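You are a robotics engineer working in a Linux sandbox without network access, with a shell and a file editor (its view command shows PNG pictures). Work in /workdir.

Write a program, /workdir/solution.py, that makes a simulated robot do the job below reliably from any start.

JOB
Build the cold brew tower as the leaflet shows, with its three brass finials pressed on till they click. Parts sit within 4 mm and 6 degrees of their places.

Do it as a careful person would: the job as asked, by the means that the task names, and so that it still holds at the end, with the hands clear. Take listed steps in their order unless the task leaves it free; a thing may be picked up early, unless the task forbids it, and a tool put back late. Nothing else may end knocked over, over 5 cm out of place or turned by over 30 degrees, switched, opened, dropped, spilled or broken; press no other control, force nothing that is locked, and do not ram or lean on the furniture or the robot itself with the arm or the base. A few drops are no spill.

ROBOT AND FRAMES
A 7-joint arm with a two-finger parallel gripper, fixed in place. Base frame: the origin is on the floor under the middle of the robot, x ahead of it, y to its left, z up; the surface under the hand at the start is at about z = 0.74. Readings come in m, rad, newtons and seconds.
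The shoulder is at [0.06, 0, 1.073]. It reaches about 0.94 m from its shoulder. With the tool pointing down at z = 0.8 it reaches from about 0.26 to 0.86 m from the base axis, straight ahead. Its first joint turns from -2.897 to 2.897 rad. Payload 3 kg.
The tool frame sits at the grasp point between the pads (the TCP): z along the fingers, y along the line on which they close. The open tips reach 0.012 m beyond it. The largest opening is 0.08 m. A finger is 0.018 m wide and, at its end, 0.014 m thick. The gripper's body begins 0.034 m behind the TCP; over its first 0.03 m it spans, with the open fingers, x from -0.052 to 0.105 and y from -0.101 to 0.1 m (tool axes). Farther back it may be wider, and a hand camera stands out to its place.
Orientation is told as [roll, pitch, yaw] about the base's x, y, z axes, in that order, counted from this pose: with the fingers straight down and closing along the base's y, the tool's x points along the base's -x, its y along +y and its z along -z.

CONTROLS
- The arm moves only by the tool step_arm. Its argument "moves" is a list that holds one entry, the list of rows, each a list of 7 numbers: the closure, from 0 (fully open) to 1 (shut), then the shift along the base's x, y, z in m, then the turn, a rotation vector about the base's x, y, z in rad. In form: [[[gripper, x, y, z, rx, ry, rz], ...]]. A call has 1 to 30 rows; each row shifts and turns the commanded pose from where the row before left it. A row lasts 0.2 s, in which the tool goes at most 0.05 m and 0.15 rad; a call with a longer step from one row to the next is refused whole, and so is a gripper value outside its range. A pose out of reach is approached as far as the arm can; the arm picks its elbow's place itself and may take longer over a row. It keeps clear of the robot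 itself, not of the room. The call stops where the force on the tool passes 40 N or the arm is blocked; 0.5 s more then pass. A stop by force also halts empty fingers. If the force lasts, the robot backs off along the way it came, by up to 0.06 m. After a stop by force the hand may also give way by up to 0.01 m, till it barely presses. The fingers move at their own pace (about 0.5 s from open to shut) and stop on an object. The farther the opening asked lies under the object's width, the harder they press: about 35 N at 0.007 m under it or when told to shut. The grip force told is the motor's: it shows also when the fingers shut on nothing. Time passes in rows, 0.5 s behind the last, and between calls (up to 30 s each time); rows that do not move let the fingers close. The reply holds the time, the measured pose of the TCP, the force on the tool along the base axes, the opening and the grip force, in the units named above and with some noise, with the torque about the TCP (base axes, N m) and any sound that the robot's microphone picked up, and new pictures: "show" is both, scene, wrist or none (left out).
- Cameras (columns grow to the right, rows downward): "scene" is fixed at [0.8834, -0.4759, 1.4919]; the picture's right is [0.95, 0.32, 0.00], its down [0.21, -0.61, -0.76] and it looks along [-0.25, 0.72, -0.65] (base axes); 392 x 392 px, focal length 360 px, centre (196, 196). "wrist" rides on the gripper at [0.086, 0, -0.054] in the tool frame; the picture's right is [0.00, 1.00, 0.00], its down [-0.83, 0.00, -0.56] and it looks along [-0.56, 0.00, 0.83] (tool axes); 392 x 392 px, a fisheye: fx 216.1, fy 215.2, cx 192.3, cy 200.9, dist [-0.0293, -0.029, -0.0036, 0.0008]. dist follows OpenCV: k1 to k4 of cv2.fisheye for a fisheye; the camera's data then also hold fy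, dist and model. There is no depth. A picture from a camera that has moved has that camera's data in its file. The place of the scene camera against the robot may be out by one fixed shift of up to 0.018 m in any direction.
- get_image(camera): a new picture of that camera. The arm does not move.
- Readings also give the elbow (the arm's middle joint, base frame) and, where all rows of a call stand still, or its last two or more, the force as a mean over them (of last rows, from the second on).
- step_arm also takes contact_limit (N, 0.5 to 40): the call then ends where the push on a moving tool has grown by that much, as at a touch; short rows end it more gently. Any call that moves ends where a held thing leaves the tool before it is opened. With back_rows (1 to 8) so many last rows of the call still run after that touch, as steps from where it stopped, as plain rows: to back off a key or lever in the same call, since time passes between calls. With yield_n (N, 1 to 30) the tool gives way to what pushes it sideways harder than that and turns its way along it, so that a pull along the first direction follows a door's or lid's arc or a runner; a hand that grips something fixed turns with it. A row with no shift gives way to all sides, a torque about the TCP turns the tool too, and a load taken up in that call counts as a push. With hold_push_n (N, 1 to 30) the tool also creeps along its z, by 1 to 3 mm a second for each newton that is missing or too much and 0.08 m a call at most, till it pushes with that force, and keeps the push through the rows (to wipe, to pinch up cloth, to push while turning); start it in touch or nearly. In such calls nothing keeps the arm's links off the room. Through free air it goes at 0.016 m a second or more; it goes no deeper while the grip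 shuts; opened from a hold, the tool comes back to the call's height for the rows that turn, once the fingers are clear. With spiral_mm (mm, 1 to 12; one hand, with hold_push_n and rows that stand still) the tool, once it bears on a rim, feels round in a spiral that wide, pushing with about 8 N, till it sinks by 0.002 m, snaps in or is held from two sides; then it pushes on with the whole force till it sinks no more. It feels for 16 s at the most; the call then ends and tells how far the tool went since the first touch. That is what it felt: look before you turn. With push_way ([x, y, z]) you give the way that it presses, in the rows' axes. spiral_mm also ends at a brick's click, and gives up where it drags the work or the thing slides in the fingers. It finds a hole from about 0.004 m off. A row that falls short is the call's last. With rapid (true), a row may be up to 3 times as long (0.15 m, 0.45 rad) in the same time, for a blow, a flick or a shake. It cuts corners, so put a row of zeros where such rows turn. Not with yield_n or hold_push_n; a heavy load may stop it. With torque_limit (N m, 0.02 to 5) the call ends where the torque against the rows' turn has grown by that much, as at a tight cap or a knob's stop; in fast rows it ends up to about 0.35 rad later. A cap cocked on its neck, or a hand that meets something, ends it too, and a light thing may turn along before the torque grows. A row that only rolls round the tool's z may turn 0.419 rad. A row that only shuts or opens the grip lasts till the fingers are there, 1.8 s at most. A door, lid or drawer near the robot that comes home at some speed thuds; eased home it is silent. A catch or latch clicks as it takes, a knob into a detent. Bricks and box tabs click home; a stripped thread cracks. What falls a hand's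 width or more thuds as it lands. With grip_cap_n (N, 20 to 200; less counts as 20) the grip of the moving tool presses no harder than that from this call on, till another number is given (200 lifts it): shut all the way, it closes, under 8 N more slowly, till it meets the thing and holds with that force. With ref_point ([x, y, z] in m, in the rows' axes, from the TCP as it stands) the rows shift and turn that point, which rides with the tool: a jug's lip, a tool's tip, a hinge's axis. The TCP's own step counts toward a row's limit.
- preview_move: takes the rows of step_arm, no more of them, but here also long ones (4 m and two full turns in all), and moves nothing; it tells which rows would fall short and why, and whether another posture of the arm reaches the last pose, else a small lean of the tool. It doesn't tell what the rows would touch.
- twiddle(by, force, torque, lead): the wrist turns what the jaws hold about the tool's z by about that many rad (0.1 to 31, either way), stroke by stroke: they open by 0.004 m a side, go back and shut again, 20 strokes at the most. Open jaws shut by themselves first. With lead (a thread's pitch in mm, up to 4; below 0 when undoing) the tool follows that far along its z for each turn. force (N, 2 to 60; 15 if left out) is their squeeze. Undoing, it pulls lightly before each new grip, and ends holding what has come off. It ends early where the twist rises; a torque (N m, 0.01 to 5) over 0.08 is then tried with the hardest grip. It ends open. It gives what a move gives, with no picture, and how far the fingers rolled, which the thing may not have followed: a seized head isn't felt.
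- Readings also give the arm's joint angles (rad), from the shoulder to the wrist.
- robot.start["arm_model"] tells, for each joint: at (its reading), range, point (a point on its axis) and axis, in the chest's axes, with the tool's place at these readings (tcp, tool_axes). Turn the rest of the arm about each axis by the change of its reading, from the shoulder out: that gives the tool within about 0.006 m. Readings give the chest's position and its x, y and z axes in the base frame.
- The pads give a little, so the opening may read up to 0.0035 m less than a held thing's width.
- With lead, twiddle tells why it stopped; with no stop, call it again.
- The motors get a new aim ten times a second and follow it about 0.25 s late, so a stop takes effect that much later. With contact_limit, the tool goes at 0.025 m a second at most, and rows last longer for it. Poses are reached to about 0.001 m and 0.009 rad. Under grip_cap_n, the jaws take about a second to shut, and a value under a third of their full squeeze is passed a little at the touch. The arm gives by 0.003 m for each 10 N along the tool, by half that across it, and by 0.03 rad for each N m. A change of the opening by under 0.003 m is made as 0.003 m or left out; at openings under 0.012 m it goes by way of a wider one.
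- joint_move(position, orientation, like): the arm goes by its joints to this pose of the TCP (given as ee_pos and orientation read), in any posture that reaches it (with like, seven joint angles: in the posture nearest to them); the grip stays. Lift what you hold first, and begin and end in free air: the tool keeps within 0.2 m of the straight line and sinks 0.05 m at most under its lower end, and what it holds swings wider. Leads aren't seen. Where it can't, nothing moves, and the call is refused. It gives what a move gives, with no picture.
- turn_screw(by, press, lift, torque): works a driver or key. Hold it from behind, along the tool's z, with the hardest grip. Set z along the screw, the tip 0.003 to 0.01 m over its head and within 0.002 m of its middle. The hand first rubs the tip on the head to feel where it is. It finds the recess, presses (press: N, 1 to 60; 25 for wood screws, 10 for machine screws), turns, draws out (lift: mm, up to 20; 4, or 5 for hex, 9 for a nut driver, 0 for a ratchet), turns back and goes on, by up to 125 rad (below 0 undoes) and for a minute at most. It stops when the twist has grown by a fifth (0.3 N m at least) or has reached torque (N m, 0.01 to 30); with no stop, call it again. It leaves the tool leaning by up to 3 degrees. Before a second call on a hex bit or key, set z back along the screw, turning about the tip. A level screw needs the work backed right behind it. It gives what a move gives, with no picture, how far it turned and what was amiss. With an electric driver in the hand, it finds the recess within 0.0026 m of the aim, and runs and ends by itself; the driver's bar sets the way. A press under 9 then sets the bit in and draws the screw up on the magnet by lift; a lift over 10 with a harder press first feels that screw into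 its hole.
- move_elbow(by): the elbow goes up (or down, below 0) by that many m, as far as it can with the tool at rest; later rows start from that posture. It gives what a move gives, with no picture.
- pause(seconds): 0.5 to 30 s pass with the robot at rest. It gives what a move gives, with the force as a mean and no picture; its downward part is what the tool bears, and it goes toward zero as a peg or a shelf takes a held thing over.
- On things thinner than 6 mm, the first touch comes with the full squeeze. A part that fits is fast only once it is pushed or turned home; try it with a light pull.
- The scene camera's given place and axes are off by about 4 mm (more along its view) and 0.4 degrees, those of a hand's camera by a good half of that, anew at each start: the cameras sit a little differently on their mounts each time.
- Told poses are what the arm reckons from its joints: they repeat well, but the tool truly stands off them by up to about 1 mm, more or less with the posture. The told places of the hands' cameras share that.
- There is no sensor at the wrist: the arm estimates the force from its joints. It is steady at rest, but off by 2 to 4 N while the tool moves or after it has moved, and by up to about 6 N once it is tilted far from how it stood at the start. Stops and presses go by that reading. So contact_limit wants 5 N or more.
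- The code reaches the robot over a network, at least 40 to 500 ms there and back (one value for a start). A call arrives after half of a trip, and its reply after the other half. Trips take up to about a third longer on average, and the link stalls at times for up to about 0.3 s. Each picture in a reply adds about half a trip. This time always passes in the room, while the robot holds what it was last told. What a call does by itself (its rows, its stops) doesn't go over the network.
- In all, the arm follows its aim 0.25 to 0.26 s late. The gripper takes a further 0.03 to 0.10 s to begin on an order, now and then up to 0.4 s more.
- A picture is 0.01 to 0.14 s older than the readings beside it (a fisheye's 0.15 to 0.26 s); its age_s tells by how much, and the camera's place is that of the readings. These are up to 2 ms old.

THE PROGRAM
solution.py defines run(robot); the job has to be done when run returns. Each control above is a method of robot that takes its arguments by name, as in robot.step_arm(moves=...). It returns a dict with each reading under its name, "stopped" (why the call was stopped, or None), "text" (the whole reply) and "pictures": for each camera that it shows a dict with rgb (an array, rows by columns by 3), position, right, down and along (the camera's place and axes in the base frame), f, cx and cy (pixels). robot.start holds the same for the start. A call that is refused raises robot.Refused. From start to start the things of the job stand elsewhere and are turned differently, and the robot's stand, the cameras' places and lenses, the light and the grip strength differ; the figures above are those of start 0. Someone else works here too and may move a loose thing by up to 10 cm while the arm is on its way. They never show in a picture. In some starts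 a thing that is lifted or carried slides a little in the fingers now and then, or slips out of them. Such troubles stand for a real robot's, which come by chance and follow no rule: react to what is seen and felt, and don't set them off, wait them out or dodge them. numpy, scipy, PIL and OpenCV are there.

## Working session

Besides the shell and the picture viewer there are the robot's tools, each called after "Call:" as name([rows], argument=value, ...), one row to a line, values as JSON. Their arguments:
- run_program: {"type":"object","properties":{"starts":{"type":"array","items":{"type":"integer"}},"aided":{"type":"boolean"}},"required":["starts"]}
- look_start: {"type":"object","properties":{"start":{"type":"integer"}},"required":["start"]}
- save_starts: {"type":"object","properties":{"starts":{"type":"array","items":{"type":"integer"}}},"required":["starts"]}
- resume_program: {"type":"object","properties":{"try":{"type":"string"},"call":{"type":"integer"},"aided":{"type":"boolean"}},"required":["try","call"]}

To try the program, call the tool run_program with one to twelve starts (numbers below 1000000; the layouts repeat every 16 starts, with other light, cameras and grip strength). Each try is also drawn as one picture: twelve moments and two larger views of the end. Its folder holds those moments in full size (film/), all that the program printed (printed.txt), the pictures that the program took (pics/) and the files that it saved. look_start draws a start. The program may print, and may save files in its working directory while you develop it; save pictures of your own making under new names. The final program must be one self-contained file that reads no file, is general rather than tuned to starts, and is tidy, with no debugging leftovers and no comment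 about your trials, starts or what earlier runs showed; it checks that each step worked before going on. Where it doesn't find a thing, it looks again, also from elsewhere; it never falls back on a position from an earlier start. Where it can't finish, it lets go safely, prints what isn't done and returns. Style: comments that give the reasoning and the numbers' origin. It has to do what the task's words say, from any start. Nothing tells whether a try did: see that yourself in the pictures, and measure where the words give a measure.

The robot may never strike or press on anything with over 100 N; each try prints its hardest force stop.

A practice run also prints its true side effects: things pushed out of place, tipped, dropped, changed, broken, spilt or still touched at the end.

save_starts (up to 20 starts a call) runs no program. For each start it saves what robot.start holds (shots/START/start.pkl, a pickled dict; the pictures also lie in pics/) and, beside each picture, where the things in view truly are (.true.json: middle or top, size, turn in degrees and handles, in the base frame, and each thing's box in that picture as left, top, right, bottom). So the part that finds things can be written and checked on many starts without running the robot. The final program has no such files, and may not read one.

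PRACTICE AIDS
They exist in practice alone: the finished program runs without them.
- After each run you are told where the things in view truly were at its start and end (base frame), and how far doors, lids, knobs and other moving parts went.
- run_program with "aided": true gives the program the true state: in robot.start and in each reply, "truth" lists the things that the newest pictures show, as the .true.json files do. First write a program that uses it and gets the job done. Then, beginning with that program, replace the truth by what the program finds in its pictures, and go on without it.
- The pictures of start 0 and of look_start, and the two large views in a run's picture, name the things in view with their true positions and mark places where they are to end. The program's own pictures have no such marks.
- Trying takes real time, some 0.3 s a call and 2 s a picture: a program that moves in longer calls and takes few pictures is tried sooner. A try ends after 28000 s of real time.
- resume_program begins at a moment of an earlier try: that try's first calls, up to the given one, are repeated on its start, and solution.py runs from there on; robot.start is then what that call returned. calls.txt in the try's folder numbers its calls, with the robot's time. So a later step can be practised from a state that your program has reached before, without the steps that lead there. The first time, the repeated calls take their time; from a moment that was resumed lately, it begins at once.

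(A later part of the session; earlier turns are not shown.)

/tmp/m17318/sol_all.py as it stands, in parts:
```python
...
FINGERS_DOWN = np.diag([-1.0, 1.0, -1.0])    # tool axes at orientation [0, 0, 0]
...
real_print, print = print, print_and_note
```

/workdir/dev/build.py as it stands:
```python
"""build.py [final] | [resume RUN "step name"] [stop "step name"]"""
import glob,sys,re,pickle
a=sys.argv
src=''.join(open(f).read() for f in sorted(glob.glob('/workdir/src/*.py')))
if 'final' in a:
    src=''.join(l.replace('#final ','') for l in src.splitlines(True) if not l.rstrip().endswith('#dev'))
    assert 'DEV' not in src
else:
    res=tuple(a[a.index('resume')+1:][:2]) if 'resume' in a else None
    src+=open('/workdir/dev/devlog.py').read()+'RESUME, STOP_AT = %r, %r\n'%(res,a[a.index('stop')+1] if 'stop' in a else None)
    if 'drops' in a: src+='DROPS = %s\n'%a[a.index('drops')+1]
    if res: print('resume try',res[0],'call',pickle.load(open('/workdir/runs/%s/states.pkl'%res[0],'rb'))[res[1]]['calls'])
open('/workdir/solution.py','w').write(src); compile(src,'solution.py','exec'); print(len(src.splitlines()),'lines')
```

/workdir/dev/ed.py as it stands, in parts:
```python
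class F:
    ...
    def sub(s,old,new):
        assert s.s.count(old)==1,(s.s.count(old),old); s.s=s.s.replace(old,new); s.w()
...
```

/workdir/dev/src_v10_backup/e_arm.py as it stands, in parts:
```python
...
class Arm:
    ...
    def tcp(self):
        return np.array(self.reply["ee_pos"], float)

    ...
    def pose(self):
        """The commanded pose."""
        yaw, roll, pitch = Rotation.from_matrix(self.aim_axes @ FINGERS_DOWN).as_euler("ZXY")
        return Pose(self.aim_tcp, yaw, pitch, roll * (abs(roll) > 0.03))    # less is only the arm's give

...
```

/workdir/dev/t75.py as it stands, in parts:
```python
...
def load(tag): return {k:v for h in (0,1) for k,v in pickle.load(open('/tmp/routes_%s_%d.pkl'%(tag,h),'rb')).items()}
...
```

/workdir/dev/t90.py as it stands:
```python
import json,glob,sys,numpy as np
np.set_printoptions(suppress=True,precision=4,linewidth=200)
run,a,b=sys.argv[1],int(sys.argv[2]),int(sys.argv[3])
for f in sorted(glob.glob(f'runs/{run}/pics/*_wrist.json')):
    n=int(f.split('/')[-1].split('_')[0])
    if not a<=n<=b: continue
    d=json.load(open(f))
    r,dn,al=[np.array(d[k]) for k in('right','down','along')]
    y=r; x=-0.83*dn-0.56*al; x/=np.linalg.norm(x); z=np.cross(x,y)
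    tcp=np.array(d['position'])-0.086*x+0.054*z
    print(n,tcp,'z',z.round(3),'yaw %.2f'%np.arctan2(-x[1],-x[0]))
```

```bash
cd /workdir/dev; grep -n "straighten()" ../src/*.py; grep -n "def adopt" -A8 ../src/e_arm.py; grep -n "def tool_axes" -A4 ../src/*.py; python3 - <<'E'
from ed import F
f=F('h')
f.sub('''# A long part has more likely swung between the pads, which moves its foot along x.
''','''# A long part's foot is far from the pads: it may hang a little aside (y), and a
# swing between the pads moves it by much more (x).
''')
f.sub('''SWINGS = [np.array([x, 0, 0]) for x in (0.003, -0.003, 0.0055, -0.0055, 0.008, -0.008)]
''','''SWINGS = [sign * np.array(shift) for shift in ((0, 0.0015, 0), (0.003, 0, 0), (0.0055, 0, 0), (0.008, 0, 0))
          for sign in (1, -1)]
''')
f=F('e')
f.sub('''        orientation = Rotation.from_matrix(pose.axes @ FINGERS_DOWN).as_euler("xyz")
''','')
f.sub('''position=pose.tcp.tolist(), orientation=orientation.tolist(),''','''position=pose.tcp.tolist(), orientation=list(self.reply["orientation"]),''')
E
cd ..; diff -r dev/src_v10_backup src; cat dev/ed.py; python3 - <<'E'
import pickle
m,log=pickle.load(open('/workdir/runs/052_start160/log.pkl','rb'))
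r=[e[1] for e in log if e[0]=='call'][50]; print(type(r['orientation']),r['orientation'],type(r['orientation'][0]))
E
```

```text
../src/g_bench.py:86:            self.arm.straighten()
../src/g_bench.py:99:            self.arm.straighten()
../src/g_bench.py:135:        self.arm.straighten()
20:    def adopt(self, reply):
21-        self.reply = reply
22-        self.aim_tcp, self.aim_axes = self.tcp, self.axes
23-
24-    @property
25-    def tcp(self):
26-        return np.array(self.reply["ee_pos"], float)
27-
28-    @property
../src/b_view.py:9:def tool_axes(reply):
../src/b_view.py-10-    return Rotation.from_euler("xyz", reply["orientation"]).as_matrix() @ FINGERS_DOWN
../src/b_view.py-11-
../src/b_view.py-12-
../src/b_view.py-13-def box_corners(x, y, z):
diff -r dev/src_v10_backup/e_arm.py src/e_arm.py
87d86
<         orientation = Rotation.from_matrix(pose.axes @ FINGERS_DOWN).as_euler("xyz")
89c88
<             self.adopt(self.robot.joint_move(position=pose.tcp.tolist(), orientation=orientation.tolist(),
---
>             self.adopt(self.robot.joint_move(position=pose.tcp.tolist(), orientation=list(self.reply["orientation"]),
diff -r dev/src_v10_backup/h_job.py src/h_job.py
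8c8,9
< # A long part has more likely swung between the pads, which moves its foot along x.
---
> # A long part's foot is far from the pads: it may hang a little aside (y), and a
> # swing between the pads moves it by much more (x).
10c11,12
< SWINGS = [np.array([x, 0, 0]) for x in (0.003, -0.003, 0.0055, -0.0055, 0.008, -0.008)]
---
> SWINGS = [sign * np.array(shift) for shift in ((0, 0.0015, 0), (0.003, 0, 0), (0.0055, 0, 0), (0.008, 0, 0))
>           for sign in (1, -1)]
class F:
    def __init__(s,name): s.p=name if '/' in name else __import__('glob').glob('/workdir/src/%s_*.py'%name)[0]; s.s=open(s.p).read()
    def sub(s,old,new):
        assert s.s.count(old)==1,(s.s.count(old),old); s.s=s.s.replace(old,new); s.w()
    def between(s,a,b,new):
        i=s.s.index(a); j=s.s.index(b,i) if b else len(s.s); s.s=s.s[:i]+new+s.s[j:]; s.w()
    def w(s): open(s.p,'w').write(s.s)
<class 'list'> [-0.002, -0.316, 0.379] <class 'float'>
```

```bash
cd /workdir; python3 dev/build.py final; python3 dev/lint.py | tail -1; diff dev/solution_v10_final.py solution.py; cp solution.py dev/solution_v11_final.py; cp -r src dev/src_v11_backup; md5sum solution.py
```

```text
2378 lines
2378 lines; over 120: 0 over 130: 0 max 120
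1334d1333
<         orientation = Rotation.from_matrix(pose.axes @ FINGERS_DOWN).as_euler("xyz")
1336c1335
<             self.adopt(self.robot.joint_move(position=pose.tcp.tolist(), orientation=orientation.tolist(),
---
>             self.adopt(self.robot.joint_move(position=pose.tcp.tolist(), orientation=list(self.reply["orientation"]),
1965c1964,1965
< # A long part has more likely swung between the pads, which moves its foot along x.
---
> # A long part's foot is far from the pads: it may hang a little aside (y), and a
> # swing between the pads moves it by much more (x).
1967c1967,1968
< SWINGS = [np.array([x, 0, 0]) for x in (0.003, -0.003, 0.0055, -0.0055, 0.008, -0.008)]
---
> SWINGS = [sign * np.array(shift) for shift in ((0, 0.0015, 0), (0.003, 0, 0), (0.0055, 0, 0), (0.008, 0, 0))
>           for sign in (1, -1)]
3755f77cdbb46c99a8de9d857cb323d4  solution.py
```

Call:
run_program(starts=[178,179,180,181,182,183,184,185,186,187,188,189])

```text
start 178: the program ran to its end; ended at 1316 s after 575 calls; force stops 0; side effects: none; picture: runs/055_start178/film.png
truly, at the start (base frame, m): round tower base middle [0.519, 0.288, 0.753], turned -54.0 degrees; long walnut post middle [0.538, 0.714, 0.829], turned -63.0 degrees; short beech post middle [0.505, 0.67, 0.825], turned -63.0 degrees; long walnut post middle [0.56, 0.67, 0.829], turned -63.0 degrees; short beech post middle [0.527, 0.625, 0.825], turned -63.0 degrees; long walnut post middle [0.583, 0.625, 0.829], turned -63.0 degrees; short beech post middle [0.55, 0.58, 0.825], turned -63.0 degrees; three-armed shelf middle [0.34, 0.452, 0.746], turned -51.0 degrees; three-armed shelf middle [0.153, 0.63, 0.746], turned 90.0 degrees; cork coaster middle [0.617, 0.089,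 0.748], turned -31.0 degrees; straight glass carafe middle [0.743, 0.229, 0.776], turned 93.0 degrees; white drip lid middle [0.725, -0.008, 0.748], turned -163.0 degrees; short grounds glass middle [0.536, 0.045, 0.768], turned -50.0 degrees; stemmed steel filter middle [0.591, -0.047, 0.78], turned -123.0 degrees; red shower lid middle [0.442, 0.095, 0.748], turned -20.0 degrees; tall water glass middle [0.887, 0.202, 0.777], turned -87.0 degrees
truly, at the end (base frame, m): round tower base middle [0.519, 0.288, 0.753], turned -54.0 degrees; long walnut post middle [0.457, 0.316, 0.831], turned -81.0 degrees; short beech post middle [0.457, 0.316, 0.959], turned -81.0 degrees; long walnut post middle [0.574, 0.327, 0.831], turned -104.0 degrees; short beech post middle [0.574, 0.327, 0.959], turned -104.0 degrees; long walnut post middle [0.526, 0.22, 0.831], turned -108.0 degrees; short beech post middle [0.526, 0.22, 0.959], turned -107.0 degrees; three-armed shelf middle [0.533, 0.298, 0.892], turned -54.0 degrees; three-armed shelf middle [0.503, 0.295, 1.004], turned 66.0 degrees; cork coaster middle [0.519, 0.289, 0.77], turned 27.0 degrees; straight glass carafe middle [0.519, 0.289, 0.81], turned 112.0 degrees; white drip lid middle [0.52, 0.289, 0.848], turned -115.0 degrees; short grounds glass middle [0.52, 0.289, 0.906], turned -24.0 degrees; stemmed steel filter middle [0.52, 0.29, 0.923], turned -86.0 degrees; red shower lid middle [0.52, 0.289, 0.936], turned -2.0 degrees; tall water glass middle [0.52, 0.288, 1.027], turned -68.0 degrees
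upper shelf: the shelf slipped out of the fingers
upper shelf: the shelf slipped out of the fingers
blue lid: the blue lid slipped out of the fingers
The tower is built.

start 179: the program ran to its end; ended at 1052 s after 478 calls; force stops 0; side effects: none; picture: runs/055_start179/film.png
truly, at the start (base frame, m): round tower base middle [0.574, 0.424, 0.753], turned 51.0 degrees; long walnut post middle [0.34, 0.65, 0.829], turned -23.0 degrees; short beech post middle [0.343, 0.595, 0.825], turned -23.0 degrees; long walnut post middle [0.386, 0.631, 0.829], turned -23.0 degrees; short beech post middle [0.389, 0.575, 0.825], turned -23.0 degrees; long walnut post middle [0.432, 0.611, 0.829], turned -23.0 degrees; short beech post middle [0.435, 0.555, 0.825], turned -23.0 degrees; three-armed shelf middle [0.31, 0.388, 0.746], turned 49.0 degrees; three-armed shelf middle [0.127, 0.513, 0.746], turned -13.0 degrees; cork coaster middle [0.651, -0.117, 0.748], turned -78.0 degrees; straight glass carafe middle [0.665, 0.001, 0.776], turned -168.0 degrees; white drip lid middle [0.537, 0.036, 0.748], turned -150.0 degrees; short grounds glass middle [0.686, 0.092, 0.768], turned -45.0 degrees; stemmed steel filter middle [0.61, 0.116, 0.78], turned 12.0 degrees; red shower lid middle [0.355, 0.202, 0.748], turned -132.0 degrees; tall water glass middle [0.729, 0.168, 0.777], turned 69.0 degrees
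truly, at the end (base frame, m): round tower base middle [0.575, 0.424, 0.753], turned 51.0 degrees; long walnut post middle [0.522, 0.466, 0.831], turned -45.0 degrees; short beech post middle [0.522, 0.466, 0.959], turned -42.0 degrees; long walnut post middle [0.638, 0.448, 0.831], turned 1.0 degrees; short beech post middle [0.639, 0.448, 0.959], turned -6.0 degrees; long walnut post middle [0.564, 0.356, 0.831], turned -7.0 degrees; short beech post middle [0.564, 0.356, 0.959], turned -4.0 degrees; three-armed shelf middle [0.562, 0.435, 0.892], turned 51.0 degrees; three-armed shelf middle [0.591, 0.43, 1.004], turned -69.0 degrees; cork coaster middle [0.575, 0.424, 0.77], turned -15.0 degrees; straight glass carafe middle [0.576, 0.424, 0.81], turned -145.0 degrees; white drip lid middle [0.576, 0.424, 0.848], turned -131.0 degrees; short grounds glass middle [0.575, 0.425, 0.906], turned -24.0 degrees; stemmed steel filter middle [0.575, 0.425, 0.923], turned 40.0 degrees; red shower lid middle [0.576, 0.425, 0.936], turned -127.0 degrees; tall water glass middle [0.575, 0.423, 1.027], turned 95.0 degrees
The tower is built.

start 180: the program ran to its end; ended at 1076 s after 473 calls; force stops 0; side effects: none; picture: runs/055_start180/film.png
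truly, at the start (base frame, m): round tower base middle [0.47, 0.373, 0.753], turned -131.0 degrees; long walnut post middle [0.366, 0.75, 0.829], turned -13.0 degrees; short beech post middle [0.379, 0.696, 0.825], turned -13.0 degrees; long walnut post middle [0.414, 0.739, 0.829], turned -13.0 degrees; short beech post middle [0.427, 0.684, 0.825], turned -13.0 degrees; long walnut post middle [0.463, 0.727, 0.829], turned -13.0 degrees; short beech post middle [0.476, 0.673, 0.825], turned -13.0 degrees; three-armed shelf middle [0.272, 0.495, 0.746], turned -2.0 degrees; three-armed shelf middle [0.133, 0.664, 0.746], turned 77.0 degrees; cork coaster middle [0.661, 0.091, 0.748], turned 8.0 degrees; straight glass carafe middle [0.608, 0.514, 0.776], turned -131.0 degrees; white drip lid middle [0.455, 0.059, 0.748], turned 11.0 degrees; short grounds glass middle [0.517, 0.195, 0.768], turned 8.0 degrees; stemmed steel filter middle [0.607, 0.287, 0.78], turned 140.0 degrees; red shower lid middle [0.562, 0.023, 0.748], turned 174.0 degrees; tall water glass middle [0.58, 0.618, 0.777], turned 153.0 degrees
truly, at the end (base frame, m): round tower base middle [0.47, 0.373, 0.753], turned -131.0 degrees; long walnut post middle [0.521, 0.328, 0.831], turned -16.0 degrees; short beech post middle [0.406, 0.352, 0.959], turned -33.0 degrees; long walnut post middle [0.405, 0.352, 0.831], turned -28.0 degrees; short beech post middle [0.521, 0.328, 0.959], turned -6.0 degrees; three-armed shelf middle [0.474, 0.39, 0.892], turned -11.0 degrees; three-armed shelf middle [0.454, 0.368, 1.004], turned 109.0 degrees; cork coaster middle [0.47, 0.374, 0.77], turned 79.0 degrees; straight glass carafe middle [0.47, 0.374, 0.81], turned -104.0 degrees; white drip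 lid middle [0.47, 0.373, 0.848], turned 83.0 degrees; short grounds glass middle [0.47, 0.373, 0.906], turned 27.0 degrees; stemmed steel filter middle [0.47, 0.374, 0.923], turned 154.0 degrees; red shower lid middle [0.47, 0.373, 0.936], turned -147.0 degrees; tall water glass middle [0.47, 0.372, 1.027], turned -165.0 degrees; brass valve needle middle [0.47, 0.372, 1.047], turned -29.0 degrees; blue water lid middle [0.47, 0.372, 1.067], turned 142.0 degrees
The tower is built.

start 181: the program ran to its end; ended at 1112 s after 522 calls; force stops 0; side effects: none; picture: runs/055_start181/film.png
truly, at the start (base frame, m): round tower base middle [0.368, 0.438, 0.753], turned -45.0 degrees; long walnut post middle [0.265, 0.773, 0.829], turned -25.0 degrees; short beech post middle [0.266, 0.717, 0.825], turned -25.0 degrees; long walnut post middle [0.31, 0.751, 0.829], turned -25.0 degrees; short beech post middle [0.311, 0.696, 0.825], turned -25.0 degrees; long walnut post middle [0.355, 0.73, 0.829], turned -25.0 degrees; short beech post middle [0.357, 0.674, 0.825], turned -25.0 degrees; three-armed shelf middle [0.183, 0.596, 0.746], turned -48.0 degrees; three-armed shelf middle [0.028, 0.785, 0.746], turned 24.0 degrees; cork coaster middle [0.662, 0.22, 0.748], turned -155.0 degrees; straight glass carafe middle [0.434, 0.193, 0.776], turned 148.0 degrees; white drip lid middle [0.469, 0.068, 0.748], turned 34.0 degrees; short grounds glass middle [0.709, 0.088, 0.768], turned -139.0 degrees; stemmed steel filter middle [0.475, 0.356, 0.78], turned 142.0 degrees; red shower lid middle [0.576, 0.122, 0.748], turned -130.0 degrees; tall water glass middle [0.49, 0.534, 0.777], turned 104.0 degrees
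truly, at the end (base frame, m): round tower base middle [0.368, 0.438, 0.753], turned -45.0 degrees; long walnut post middle [0.302, 0.456, 0.831], turned -39.0 degrees; short beech post middle [0.416, 0.486, 0.959], turned -55.0 degrees; long walnut post middle [0.416, 0.486, 0.831], turned -73.0 degrees; short beech post middle [0.385, 0.372, 0.959], turned -87.0 degrees; long walnut post middle [0.385, 0.373, 0.831], turned -95.0 degrees; short beech post middle [0.302, 0.456, 0.959], turned -30.0 degrees; three-armed shelf middle [0.38, 0.451, 0.892], turned -45.0 degrees; three-armed shelf middle [0.351, 0.443, 1.004], turned 75.0 degrees; cork coaster middle [0.368, 0.439, 0.77], turned -128.0 degrees; straight glass carafe middle [0.369, 0.44, 0.81], turned 167.0 degrees; white drip lid middle [0.369, 0.44, 0.848], turned 72.0 degrees; short grounds glass middle [0.368, 0.44, 0.906], turned -92.0 degrees; stemmed steel filter middle [0.368, 0.44, 0.923], turned 77.0 degrees; red shower lid middle [0.369, 0.44, 0.936], turned -109.0 degrees; tall water glass middle [0.368, 0.439, 1.027], turned 109.0 degrees
The tower is built.

start 182: the program ran to its end; ended at 1140 s after 494 calls; force stops 0; side effects: none; picture: runs/055_start182/film.png
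truly, at the start (base frame, m): round tower base middle [0.509, 0.368, 0.753], turned -45.0 degrees; long walnut post middle [0.445, 0.761, 0.829], turned -73.0 degrees; short beech post middle [0.404, 0.723, 0.825], turned -73.0 degrees; long walnut post middle [0.459, 0.713, 0.829], turned -73.0 degrees; short beech post middle [0.419, 0.675, 0.825], turned -73.0 degrees; long walnut post middle [0.474, 0.665, 0.829], turned -73.0 degrees; short beech post middle [0.433, 0.627, 0.825], turned -73.0 degrees; three-armed shelf middle [0.331, 0.489, 0.746], turned -44.0 degrees; three-armed shelf middle [0.199, 0.639, 0.746], turned -17.0 degrees; cork coaster middle [0.687, 0.392, 0.748], turned 67.0 degrees; straight glass carafe middle [0.701, 0.234, 0.776], turned 151.0 degrees; white drip lid middle [0.668, 0.158, 0.748], turned 141.0 degrees; short grounds glass middle [0.773, 0.325, 0.768], turned 60.0 degrees; stemmed steel filter middle [0.578, 0.039, 0.78], turned 95.0 degrees; red shower lid middle [0.808, 0.028, 0.748], turned 79.0 degrees; tall water glass middle [0.555, 0.184, 0.777], turned -75.0 degrees
truly, at the end (base frame, m): round tower base middle [0.509, 0.368, 0.753], turned -45.0 degrees; long walnut post middle [0.443, 0.385, 0.831], turned -91.0 degrees; short beech post middle [0.443, 0.385, 0.959], turned -92.0 degrees; long walnut post middle [0.557, 0.416, 0.831], turned -94.0 degrees; short beech post middle [0.557, 0.416, 0.959], turned -95.0 degrees; long walnut post middle [0.527, 0.302, 0.831], turned -109.0 degrees; short beech post middle [0.527, 0.302, 0.959], turned -99.0 degrees; three-armed shelf middle [0.522, 0.38, 0.892], turned -45.0 degrees; three-armed shelf middle [0.521, 0.38, 1.004], turned -44.0 degrees; cork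 coaster middle [0.51, 0.369, 0.77], turned 62.0 degrees; straight glass carafe middle [0.51, 0.369, 0.81], turned 178.0 degrees; white drip lid middle [0.51, 0.368, 0.848], turned 163.0 degrees; short grounds glass middle [0.51, 0.368, 0.906], turned 75.0 degrees; stemmed steel filter middle [0.511, 0.368, 0.923], turned 131.0 degrees; red shower lid middle [0.51, 0.368, 0.936], turned 116.0 degrees; tall water glass middle [0.509, 0.368, 1.027], turned -76.0 degrees
The tower is built.

start 183: the program ran to its end; ended at 1205 s after 552 calls; force stops 0; side effects: none; picture: runs/055_start183/film.png
truly, at the start (base frame, m): round tower base middle [0.523, 0.315, 0.753], turned -45.0 degrees; long walnut post middle [0.551, 0.702, 0.829], turned -64.0 degrees; short beech post middle [0.517, 0.657, 0.825], turned -64.0 degrees; long walnut post middle [0.573, 0.657, 0.829], turned -64.0 degrees; short beech post middle [0.539, 0.612, 0.825], turned -64.0 degrees; long walnut post middle [0.595, 0.612, 0.829], turned -64.0 degrees; short beech post middle [0.561, 0.567, 0.825], turned -64.0 degrees; three-armed shelf middle [0.343, 0.408, 0.746], turned -142.0 degrees; three-armed shelf middle [0.201, 0.56, 0.746], turned 15.0 degrees; cork coaster middle [0.389, 0.238, 0.748], turned -23.0 degrees; straight glass carafe middle [0.593, -0.079, 0.776], turned 58.0 degrees; white drip lid middle [0.616, 0.164, 0.748], turned 173.0 degrees; short grounds glass middle [0.867, 0.08, 0.768], turned -23.0 degrees; stemmed steel filter middle [0.708, 0.107, 0.78], turned -122.0 degrees; red shower lid middle [0.704, -0.132, 0.748], turned -46.0 degrees; tall water glass middle [0.627, 0.029, 0.777], turned 176.0 degrees
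truly, at the end (base frame, m): round tower base middle [0.523, 0.315, 0.753], turned -45.0 degrees; long walnut post middle [0.458, 0.333, 0.831], turned -79.0 degrees; short beech post middle [0.458, 0.333, 0.959], turned -80.0 degrees; long walnut post middle [0.571, 0.363, 0.831], turned -100.0 degrees; short beech post middle [0.571, 0.363, 0.959], turned -101.0 degrees; long walnut post middle [0.541, 0.25, 0.831], turned -105.0 degrees; short beech post middle [0.541, 0.25, 0.959], turned -96.0 degrees; three-armed shelf middle [0.528, 0.299, 0.892], turned -165.0 degrees; three-armed shelf middle [0.535, 0.328, 1.004], turned -45.0 degrees; cork coaster middle [0.525, 0.315, 0.77], turned -11.0 degrees; straight glass carafe middle [0.524, 0.314, 0.81], turned 83.0 degrees; white drip lid middle [0.525, 0.314, 0.848], turned -97.0 degrees; short grounds glass middle [0.523, 0.315, 0.906], turned 6.0 degrees; stemmed steel filter middle [0.523, 0.316, 0.923], turned -97.0 degrees; red shower lid middle [0.523, 0.315, 0.936], turned 4.0 degrees; tall water glass middle [0.523, 0.315, 1.027], turned -153.0 degrees
red lid: the red lid slipped out of the fingers
blue lid: the blue lid slipped out of the fingers
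blue lid: the blue lid slipped out of the fingers
The tower is built.

start 184: the program ran to its end; ended at 1673 s after 611 calls; force stops 0; side effects: tower finial0 on the floor; picture: runs/055_start184/film.png
truly, at the start (base frame, m): round tower base middle [0.656, 0.293, 0.753], turned 49.0 degrees; long walnut post middle [0.483, 0.6, 0.829], turned -27.0 degrees; short beech post middle [0.482, 0.544, 0.825], turned -27.0 degrees; long walnut post middle [0.527, 0.577, 0.829], turned -27.0 degrees; short beech post middle [0.527, 0.522, 0.825], turned -27.0 degrees; long walnut post middle [0.572, 0.555, 0.829], turned -27.0 degrees; short beech post middle [0.571, 0.499, 0.825], turned -27.0 degrees; three-armed shelf middle [0.381, 0.314, 0.746], turned -14.0 degrees; three-armed shelf middle [0.171, 0.446, 0.746], turned 65.0 degrees; cork coaster middle [0.596, 0.136, 0.748], turned -61.0 degrees; straight glass carafe middle [0.673, 0.071, 0.776], turned -69.0 degrees; white drip lid middle [0.712, 0.0, 0.748], turned 43.0 degrees; short grounds glass middle [0.781, -0.099, 0.768], turned 18.0 degrees; stemmed steel filter middle [0.59, 0.008, 0.78], turned 93.0 degrees; red shower lid middle [0.638, -0.081, 0.748], turned -32.0 degrees; tall water glass middle [0.778, 0.171, 0.777], turned -79.0 degrees
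truly, at the end (base frame, m): round tower base middle [0.656, 0.293, 0.753], turned 49.0 degrees; long walnut post middle [0.605, 0.338, 0.831], turned -50.0 degrees; short beech post middle [0.605, 0.338, 0.959], turned -47.0 degrees; long walnut post middle [0.72, 0.315, 0.831], turned -12.0 degrees; short beech post middle [0.72, 0.316, 0.959], turned -27.0 degrees; long walnut post middle [0.644, 0.227, 0.831], turned -13.0 degrees; short beech post middle [0.643, 0.227, 0.959], turned -20.0 degrees; three-armed shelf middle [0.673, 0.299, 0.892], turned -71.0 degrees; three-armed shelf middle [0.644, 0.305, 1.004], turned 49.0 degrees; cork coaster middle [0.657, 0.294, 0.77], turned -61.0 degrees; straight glass carafe middle [0.657, 0.293, 0.81], turned -55.0 degrees; white drip lid middle [0.658, 0.294, 0.848], turned 83.0 degrees; short grounds glass middle [0.656, 0.293, 0.906], turned 52.0 degrees; stemmed steel filter middle [0.657, 0.293, 0.923], turned 119.0 degrees; red shower lid middle [0.656, 0.293, 0.936], turned 1.0 degrees; tall water glass middle [0.357, 0.473, 0.778], turned -34.0 degrees
finial 2: the finial slipped out of the fingers
finial 2: the finial is nowhere to be seen
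finial 2: the finial is nowhere to be seen
finial 2: the finial is nowhere to be seen
finial 2: the finial is nowhere to be seen
finial 2: the finial is nowhere to be seen
finial 2: the finial is nowhere to be seen
finial 2: the finial is nowhere to be seen
Not done: gave up on the finial 2; still to be placed: finial 2, finial 3, water glass, needle, blue lid

start 185: the program ran to its end; ended at 1309 s after 529 calls; force stops 0; side effects: none; picture: runs/055_start185/film.png
truly, at the start (base frame, m): round tower base middle [0.648, 0.294, 0.753], turned -46.0 degrees; long walnut post middle [0.503, 0.686, 0.829], turned -49.0 degrees; short beech post middle [0.482, 0.634, 0.825], turned -49.0 degrees; long walnut post middle [0.536, 0.649, 0.829], turned -49.0 degrees; short beech post middle [0.515, 0.597, 0.825], turned -49.0 degrees; long walnut post middle [0.569, 0.611, 0.829], turned -49.0 degrees; short beech post middle [0.548, 0.559, 0.825], turned -49.0 degrees; three-armed shelf middle [0.452, 0.424, 0.746], turned -29.0 degrees; three-armed shelf middle [0.326, 0.603, 0.746], turned 46.0 degrees; cork coaster middle [0.706, 0.105, 0.748], turned -52.0 degrees; straight glass carafe middle [0.804, 0.122, 0.776], turned 74.0 degrees; white drip lid middle [0.521, 0.185, 0.748], turned -110.0 degrees; short grounds glass middle [0.769, 0.012, 0.768], turned -68.0 degrees; stemmed steel filter middle [0.85, 0.226, 0.78], turned -71.0 degrees; red shower lid middle [0.81, -0.101, 0.748], turned -107.0 degrees; tall water glass middle [0.906, 0.001, 0.777], turned 18.0 degrees
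truly, at the end (base frame, m): round tower base middle [0.648, 0.294, 0.753], turned -46.0 degrees; long walnut post middle [0.582, 0.313, 0.831], turned -73.0 degrees; short beech post middle [0.664, 0.228, 0.959], turned -114.0 degrees; long walnut post middle [0.696, 0.342, 0.831], turned -103.0 degrees; short beech post middle [0.583, 0.313, 0.959], turned -70.0 degrees; long walnut post middle [0.664, 0.228, 0.831], turned -105.0 degrees; short beech post middle [0.696, 0.341, 0.959], turned -110.0 degrees; three-armed shelf middle [0.661, 0.306, 0.892], turned -46.0 degrees; three-armed shelf middle [0.632, 0.298, 1.004], turned 74.0 degrees; cork coaster middle [0.648, 0.295, 0.77], turned -11.0 degrees; straight glass carafe middle [0.648, 0.295, 0.81], turned 111.0 degrees; white drip lid middle [0.648, 0.294, 0.848], turned -87.0 degrees; short grounds glass middle [0.649, 0.295, 0.906], turned -42.0 degrees; stemmed steel filter middle [0.649, 0.295, 0.923], turned -80.0 degrees; red shower lid middle [0.649, 0.295, 0.936], turned -73.0 degrees; tall water glass middle [0.648, 0.294, 1.027], turned 45.0 degrees
blue lid: the blue lid slipped out of the fingers
The tower is built.

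start 186: the program ran to its end; ended at 1076 s after 490 calls; force stops 0; side effects: none; picture: runs/055_start186/film.png
truly, at the start (base frame, m): round tower base middle [0.522, 0.32, 0.753], turned -43.0 degrees; long walnut post middle [0.556, 0.676, 0.829], turned -69.0 degrees; short beech post middle [0.519, 0.635, 0.825], turned -69.0 degrees; long walnut post middle [0.574, 0.629, 0.829], turned -69.0 degrees; short beech post middle [0.537, 0.588, 0.825], turned -69.0 degrees; long walnut post middle [0.592, 0.583, 0.829], turned -69.0 degrees; short beech post middle [0.555, 0.541, 0.825], turned -69.0 degrees; three-armed shelf middle [0.346, 0.423, 0.746], turned -36.0 degrees; three-armed shelf middle [0.127, 0.53, 0.746], turned 123.0 degrees; cork coaster middle [0.557, -0.054, 0.748], turned -173.0 degrees; straight glass carafe middle [0.639, 0.185, 0.776], turned -37.0 degrees; white drip lid middle [0.368, 0.144, 0.748], turned -76.0 degrees; short grounds glass middle [0.479, 0.131, 0.768], turned -115.0 degrees; stemmed steel filter middle [0.638, -0.008, 0.78], turned 34.0 degrees; red shower lid middle [0.767, 0.222, 0.748], turned -113.0 degrees; tall water glass middle [0.688, 0.075, 0.777], turned 141.0 degrees
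truly, at the end (base frame, m): round tower base middle [0.522, 0.32, 0.753], turned -43.0 degrees; long walnut post middle [0.455, 0.336, 0.831], turned -82.0 degrees; short beech post middle [0.541, 0.255, 0.959], turned -105.0 degrees; long walnut post middle [0.569, 0.369, 0.831], turned -93.0 degrees; short beech post middle [0.456, 0.336, 0.959], turned -79.0 degrees; long walnut post middle [0.541, 0.255, 0.831], turned -109.0 degrees; short beech post middle [0.569, 0.369, 0.959], turned -100.0 degrees; three-armed shelf middle [0.534, 0.332, 0.892], turned -44.0 degrees; three-armed shelf middle [0.505, 0.324, 1.004], turned 76.0 degrees; cork coaster middle [0.521, 0.32, 0.77], turned -119.0 degrees; straight glass carafe middle [0.521, 0.319, 0.81], turned 74.0 degrees; white drip lid middle [0.52, 0.319, 0.848], turned -52.0 degrees; short grounds glass middle [0.522, 0.32, 0.906], turned -98.0 degrees; stemmed steel filter middle [0.522, 0.32, 0.923], turned 70.0 degrees; red shower lid middle [0.522, 0.32, 0.936], turned -97.0 degrees; tall water glass middle [0.521, 0.32, 1.027], turned 169.0 degrees
The tower is built.

start 187: the program ran to its end; ended at 1540 s after 589 calls; force stops 0; side effects: none; picture: runs/055_start187/film.png
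truly, at the start (base frame, m): round tower base middle [0.574, 0.276, 0.753], turned -49.0 degrees; long walnut post middle [0.453, 0.641, 0.829], turned -52.0 degrees; short beech post middle [0.429, 0.59, 0.825], turned -52.0 degrees; long walnut post middle [0.484, 0.601, 0.829], turned -52.0 degrees; short beech post middle [0.46, 0.551, 0.825], turned -52.0 degrees; long walnut post middle [0.515, 0.562, 0.829], turned -52.0 degrees; short beech post middle [0.491, 0.511, 0.825], turned -52.0 degrees; three-armed shelf middle [0.629, 0.68, 0.746], turned -10.0 degrees; three-armed shelf middle [0.315, 0.435, 0.746], turned 129.0 degrees; cork coaster middle [0.721, -0.061, 0.748], turned -39.0 degrees; straight glass carafe middle [0.944, -0.031, 0.776], turned 25.0 degrees; white drip lid middle [0.775, -0.155, 0.748], turned -121.0 degrees; short grounds glass middle [0.848, 0.105, 0.768], turned -135.0 degrees; stemmed steel filter middle [0.782, 0.039, 0.78], turned -86.0 degrees; red shower lid middle [0.864, -0.127, 0.748], turned 165.0 degrees; tall water glass middle [0.767, 0.192, 0.777], turned 106.0 degrees
truly, at the end (base frame, m): round tower base middle [0.602, 0.353, 0.753], turned -51.0 degrees; long walnut post middle [0.539, 0.376, 0.831], turned -71.0 degrees; short beech post middle [0.655, 0.395, 0.959], turned -76.0 degrees; long walnut post middle [0.614, 0.285, 0.831], turned -109.0 degrees; short beech post middle [0.614, 0.285, 0.959], turned -109.0 degrees; long walnut post middle [0.655, 0.396, 0.831], turned -79.0 degrees; short beech post middle [0.54, 0.376, 0.959], turned -63.0 degrees; three-armed shelf middle [0.616, 0.363, 1.004], turned -51.0 degrees; three-armed shelf middle [0.586, 0.359, 0.892], turned 70.0 degrees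; cork coaster middle [0.603, 0.353, 0.77], turned 7.0 degrees; straight glass carafe middle [0.603, 0.353, 0.81], turned 119.0 degrees; white drip lid middle [0.603, 0.353, 0.848], turned -67.0 degrees; short grounds glass middle [0.602, 0.353, 0.906], turned -110.0 degrees; stemmed steel filter middle [0.603, 0.353, 0.923], turned -55.0 degrees; red shower lid middle [0.602, 0.353, 0.936], turned -153.0 degrees; tall water glass middle [0.604, 0.353, 1.027], turned 154.0 degrees
calibration: the base did not stay where it was seen
The tower is built.

start 188: the program ran to its end; ended at 1246 s after 548 calls; force stops 0; side effects: none; picture: runs/055_start188/film.png
truly, at the start (base frame, m): round tower base middle [0.524, 0.312, 0.753], turned -48.0 degrees; long walnut post middle [0.498, 0.722, 0.829], turned -50.0 degrees; short beech post middle [0.476, 0.671, 0.825], turned -50.0 degrees; long walnut post middle [0.53, 0.684, 0.829], turned -50.0 degrees; short beech post middle [0.508, 0.633, 0.825], turned -50.0 degrees; long walnut post middle [0.563, 0.646, 0.829], turned -50.0 degrees; short beech post middle [0.54, 0.595, 0.825], turned -50.0 degrees; three-armed shelf middle [0.423, 0.53, 0.746], turned 147.0 degrees; three-armed shelf middle [0.245, 0.454, 0.746], turned -145.0 degrees; cork coaster middle [0.438, 0.118, 0.748], turned -53.0 degrees; straight glass carafe middle [0.578, 0.15, 0.776], turned -52.0 degrees; white drip lid middle [0.37, 0.24, 0.748], turned 165.0 degrees; short grounds glass middle [0.725, -0.139, 0.768], turned 60.0 degrees; stemmed steel filter middle [0.698, 0.246, 0.78], turned 72.0 degrees; red shower lid middle [0.738, 0.007, 0.748], turned 63.0 degrees; tall water glass middle [0.558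, 0.0, 0.777], turned 48.0 degrees
truly, at the end (base frame, m): round tower base middle [0.524, 0.312, 0.753], turned -48.0 degrees; long walnut post middle [0.459, 0.334, 0.831], turned -69.0 degrees; short beech post middle [0.459, 0.334, 0.959], turned -68.0 degrees; long walnut post middle [0.575, 0.358, 0.831], turned -101.0 degrees; short beech post middle [0.538, 0.246, 0.959], turned -98.0 degrees; long walnut post middle [0.538, 0.246, 0.831], turned -96.0 degrees; short beech post middle [0.575, 0.358, 0.959], turned -76.0 degrees; three-armed shelf middle [0.528, 0.296, 1.004], turned -169.0 degrees; three-armed shelf middle [0.528, 0.295, 0.892], turned -169.0 degrees; cork coaster middle [0.524, 0.313, 0.77], turned -27.0 degrees; straight glass carafe middle [0.525, 0.313, 0.81], turned -4.0 degrees; white drip lid middle [0.524, 0.312, 0.848], turned 170.0 degrees; short grounds glass middle [0.524, 0.311, 0.906], turned 106.0 degrees; stemmed steel filter middle [0.524, 0.311, 0.923], turned -95.0 degrees; red shower lid middle [0.524, 0.311, 0.936], turned 96.0 degrees; tall water glass middle [0.524, 0.313, 1.027], turned 83.0 degrees
filter: the filter slipped out of the fingers
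finial 3: the finial slipped out of the fingers
The tower is built.

start 189: the program ran to its end; ended at 1081 s after 478 calls; force stops 0; side effects: none; picture: runs/055_start189/film.png
truly, at the start (base frame, m): round tower base middle [0.508, 0.281, 0.753], turned -41.0 degrees; long walnut post middle [0.506, 0.693, 0.829], turned -49.0 degrees; short beech post middle [0.484, 0.641, 0.825], turned -49.0 degrees; long walnut post middle [0.538, 0.655, 0.829], turned -49.0 degrees; short beech post middle [0.517, 0.603, 0.825], turned -49.0 degrees; long walnut post middle [0.571, 0.617, 0.829], turned -49.0 degrees; short beech post middle [0.549, 0.565, 0.825], turned -49.0 degrees; three-armed shelf middle [0.336, 0.412, 0.746], turned -35.0 degrees; three-armed shelf middle [0.16, 0.514, 0.746], turned 148.0 degrees; cork coaster middle [0.732, 0.259, 0.748], turned 172.0 degrees; straight glass carafe middle [0.618, 0.147, 0.776], turned -170.0 degrees; white drip lid middle [0.78, 0.182, 0.748], turned 24.0 degrees; short grounds glass middle [0.658, 0.353, 0.768], turned 54.0 degrees; stemmed steel filter middle [0.739, -0.036, 0.78], turned 104.0 degrees; red shower lid middle [0.675, 0.018, 0.748], turned -5.0 degrees; tall water glass middle [0.67, 0.495, 0.777], turned 11.0 degrees
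truly, at the end (base frame, m): round tower base middle [0.508, 0.281, 0.753], turned -41.0 degrees; long walnut post middle [0.441, 0.294, 0.831], turned -68.0 degrees; short beech post middle [0.553, 0.332, 0.959], turned -82.0 degrees; long walnut post middle [0.553, 0.332, 0.831], turned -99.0 degrees; short beech post middle [0.531, 0.217, 0.959], turned -107.0 degrees; long walnut post middle [0.53, 0.216, 0.831], turned -104.0 degrees; short beech post middle [0.441, 0.294, 0.959], turned -61.0 degrees; three-armed shelf middle [0.52, 0.294, 0.892], turned -42.0 degrees; three-armed shelf middle [0.491, 0.284, 1.004], turned 79.0 degrees; cork coaster middle [0.509, 0.28, 0.77], turned -138.0 degrees; straight glass carafe middle [0.509, 0.279, 0.81], turned -54.0 degrees; white drip lid middle [0.508, 0.279, 0.848], turned 61.0 degrees; short grounds glass middle [0.508, 0.281, 0.906], turned 45.0 degrees; stemmed steel filter middle [0.508, 0.28, 0.923], turned 138.0 degrees; red shower lid middle [0.508, 0.281, 0.936], turned 25.0 degrees; tall water glass middle [0.507, 0.28, 1.027], turned 34.0 degrees
The tower is built.
```

```bash
cd /workdir; python3 dev/t90.py 055_start184 470 600 | cut -c1-80 | head -50; grep -n "def stopover" -B2 -A62 src/d_room.py
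```

```text
473 [0.655  0.0627 0.9492] z [-0.001 -0.003 -1.   ] yaw -3.04
475 [0.7552 0.0619 0.9494] z [-0.003 -0.003 -1.   ] yaw -3.06
477 [0.6056 0.1485 0.9492] z [-0.006 -0.004 -1.   ] yaw -2.88
479 [ 0.6051 -0.0244  0.9489] z [-0.003  0.005 -1.   ] yaw 3.09
481 [0.8475 0.0567 0.9496] z [-0.006 -0.    -1.   ] yaw -3.08
483 [0.7905 0.2955 0.9494] z [-0.005  0.001 -1.   ] yaw -2.76
485 [0.5206 0.2951 0.9946] z [-0.004 -0.001 -1.   ] yaw -2.57
489 [ 0.79   -0.1712  0.95  ] z [-0.004  0.002 -1.   ] yaw 2.91
493 [0.5014 0.5374 0.9492] z [ 0.002 -0.002 -1.   ] yaw -2.26
495 [0.2517 0.3552 0.9491] z [-0.002 -0.003 -1.   ] yaw -2.07
500 [ 0.7508 -0.3801  0.9504] z [ 0.002  0.002 -1.   ] yaw 2.64
502 [0.6554 0.0634 0.9498] z [ 0.005  0.004 -1.   ] yaw 1.68
504 [0.7552 0.0635 0.9496] z [ 0.001  0.004 -1.   ] yaw 1.66
507 [0.6057 0.1497 0.9503] z [ 0.003  0.002 -1.   ] yaw 1.83
509 [ 0.6056 -0.0229  0.9496] z [ 0.006 -0.    -1.   ] yaw 1.52
511 [0.8484 0.0576 0.9499] z [ 0.002  0.002 -1.   ] yaw 1.64
513 [0.7862 0.2949 0.9952] z [ 0.006  0.    -1.   ] yaw 1.96
515 [0.5205 0.2967 0.9949] z [ 0.002  0.002 -1.   ] yaw 2.14
518 [ 0.7905 -0.1706  0.9498] z [ 0.004  0.001 -1.   ] yaw 1.34
521 [0.7025 0.4617 0.9499] z [ 0.004  0.006 -1.   ] yaw 2.19
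523 [0.5788 0.6035 0.8398] z [ 0.007  0.001 -1.   ] yaw 0.86
525 [0.5788 0.6035 0.8399] z [ 0.007  0.001 -1.   ] yaw 0.86
527 [0.5011 0.538  0.9496] z [ 0.005  0.006 -1.   ] yaw 2.45
529 [0.6653 0.5153 0.8398] z [ 0.003 -0.003 -1.   ] yaw -0.01
530 [0.7102 0.4588 0.8548] z [ 0.003 -0.003 -1.   ] yaw -0.01
533 [0.2513 0.3568 0.9497] z [ 0.002  0.004 -1.   ] yaw 2.64
538 [ 0.7521 -0.3803  0.95  ] z [ 0.002  0.004 -1.   ] yaw 1.07
540 [ 0.7471 -0.3979  0.8407] z [ 0.008  0.004 -1.   ] yaw 0.27
541 [ 0.7824 -0.3298  0.8398] z [ 0.008  0.005 -1.   ] yaw 0.27
546 [0.6551 0.0618 0.9496] z [ 0.003 -0.008 -1.   ] yaw -1.47
548 [0.7565 0.0623 0.9495] z [ 0.007 -0.007 -1.   ] yaw -1.48
550 [0.6066 0.1482 0.9502] z [ 0.009 -0.008 -1.   ] yaw -1.30
552 [ 0.6061 -0.0246  0.9498] z [ 0.009 -0.003 -1.   ] yaw -1.62
554 [0.8481 0.0562 0.9495] z [ 0.005 -0.004 -1.   ] yaw -1.50
556 [0.7863 0.2942 0.9945] z [ 0.01  -0.004 -1.   ] yaw -1.19
558 [0.5217 0.2955 0.9945] z [ 0.006 -0.002 -1.   ] yaw -1.00
561 [ 0.7907 -0.1721  0.9492] z [ 0.004 -0.006 -1.   ] yaw -1.81
565 [0.7037 0.4603 0.9497] z [ 0.009 -0.002 -1.   ] yaw -0.96
567 [0.5023 0.5373 0.9498] z [ 0.005  0.001 -1.   ] yaw -0.70
569 [0.2523 0.3561 0.9494] z [ 0.008 -0.    -1.   ] yaw -0.50
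573 [ 0.7524 -0.3816  0.9493] z [-0.001 -0.011 -1.   ] yaw -2.08
575 [0.6567 0.062  0.9501] z [ 0.01   0.005 -1.   ] yaw 0.10
577 [0.7568 0.0618 0.9499] z [ 0.007  0.005 -1.   ] yaw 0.08
579 [0.6066 0.1486 0.95  ] z [ 0.006 -0.004 -1.   ] yaw 0.27
581 [ 0.607  -0.0245  0.9502] z [ 0.008 -0.005 -1.   ] yaw -0.04
583 [0.8491 0.0565 0.9502] z [ 0.009 -0.003 -1.   ] yaw 0.08
586 [0.7897 0.2951 0.9799] z [ 0.008  0.003 -1.   ] yaw 0.38
588 [0.5215 0.296  0.9494] z [ 0.008  0.004 -1.   ] yaw 0.58
590 [0.7246 0.3753 0.9897] z [ 0.007  0.01  -1.   ] yaw 1.54
592 [0.6966 0.4763 0.8397] z [ 0.007  0.01  -1.   ] yaw 1.54
226-        return np.linalg.norm(np.diff(points, axis=0), axis=1) @ (costs[1:] + costs[:-1]) / 2
227-
228:    def stopover(self, start, goal, held, balls, cylinders):
229-        """A pose as low as the start, near the goal, by way of which the held part
230-        runs less risk than on the direct way; None if there is none."""
231-        def risk_by(*stops):
232-            try:
233-                legs = [leg for ends in zip(stops, stops[1:]) for leg in self.route(*ends, balls, cylinders)]
234-            except Trouble:
235-                return np.inf
236-            return self.risk([start, *chain(*legs)], held, cylinders)
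237-
238-        def at_best(pose):
239-            high = pose.at_height(max(pose.tcp[2], goal.tcp[2]))
240-            return self.risk([start, *sweep(start, pose), high, *sweep(high, goal)], held, cylinders)
241-
242-        ring = [facing(goal.at_height(start.tcp[2]).tcp + r * way, goal.twist, goal.pitch)
243-                for r in (0.17, 0.22, 0.28) for way in heading(np.arange(24) * np.pi / 12)]
244-        hopes = [(at_best(pose), pose) for pose in ring if pose.possible() and apart(pose.tcp, start.tcp) > 0.05]
245-        best = risk_by(start, goal) - 0.005, None
246-        # The true way may have to lead higher, so that the forearm passes the tower.
247-        for hope, pose in sorted(hopes, key=lambda option: option[0]):
248-            if hope < best[0] and self.shaft(pose, max(goal.tcp[2] - pose.tcp[2], 0), balls, cylinders) > 0.025:
249-                best = min(best, (risk_by(start, pose, goal), pose), key=lambda option: option[0])
250-        return best[1]
251-
252-    def route(self, start, goal, balls, cylinders):
253-        """Legs of poses from start to goal: up, across and down, as low as is
254-        safe, and bowed toward the robot if the tower is in the way."""
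255-        ends = [(pose, min(self.clearance(pose, balls, cylinders), 0.02)) for pose in (start, goal)]
256-
257-        def spare(pose, slack):
258-            # 25 mm are wanted in passing; near the ends, what the ends allow.
259-            wanted = min([0.025 + self.caution]
260-                         + [gap - 0.002 + 0.3 * (apart(pose.tcp, end.tcp) + 0.1 * abs(wrap(pose.yaw - end.yaw)))
261-                            for end, gap in ends])
262-            return self.clearance(pose, balls, cylinders, slack) - wanted
263-
264-        lowest, best = max(start.tcp[2], goal.tcp[2]), (-np.inf, None)
265-        far = apart(start.tcp, goal.tcp) > 0.11
266-        slacks = SWAY, DRIFT if far or abs(start.twist - goal.twist) > 0.3 else SWAY, SWAY
267-        if far:
268-            lowest = max(lowest, passing_height(start, balls), passing_height(goal, balls))
269-        options = product(np.arange(lowest, max(lowest, 1.25) + 0.01, 0.025), (0, 0.12, 0.3))    # the tower ends at 1.1
270-        for height, bow in sorted(options, key=lambda option: option[0] + 0.6 * option[1]):
271-            high = start.at_height(height), goal.at_height(height)
272-            legs = [sweep(start, high[0]), sweep(*high, bow), sweep(high[1], goal)]
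273-            worst = np.inf
274-            for pose, slack in ((pose, slack) for leg, slack in zip(legs, slacks) for pose in leg):
275-                worst = min(worst, spare(pose, slack))
276-                if worst < best[0]:
277-                    break
278-            if worst >= 0:
279-                return legs
280-            best = max(best, (worst, legs), key=lambda b: b[0])
281-        if best[0] < -0.012:
282-            raise Trouble("no clear way for the hand")
283-        return best[1]
284-
285-
286-def passing_height(pose, balls):
287-    """Loose parts may be moved unseen, so long ways lead over the tallest (0.08)."""
288-    return TABLE + 0.09 - (balls[:, :3] @ pose.axes[2]).min()
289-
290-
```

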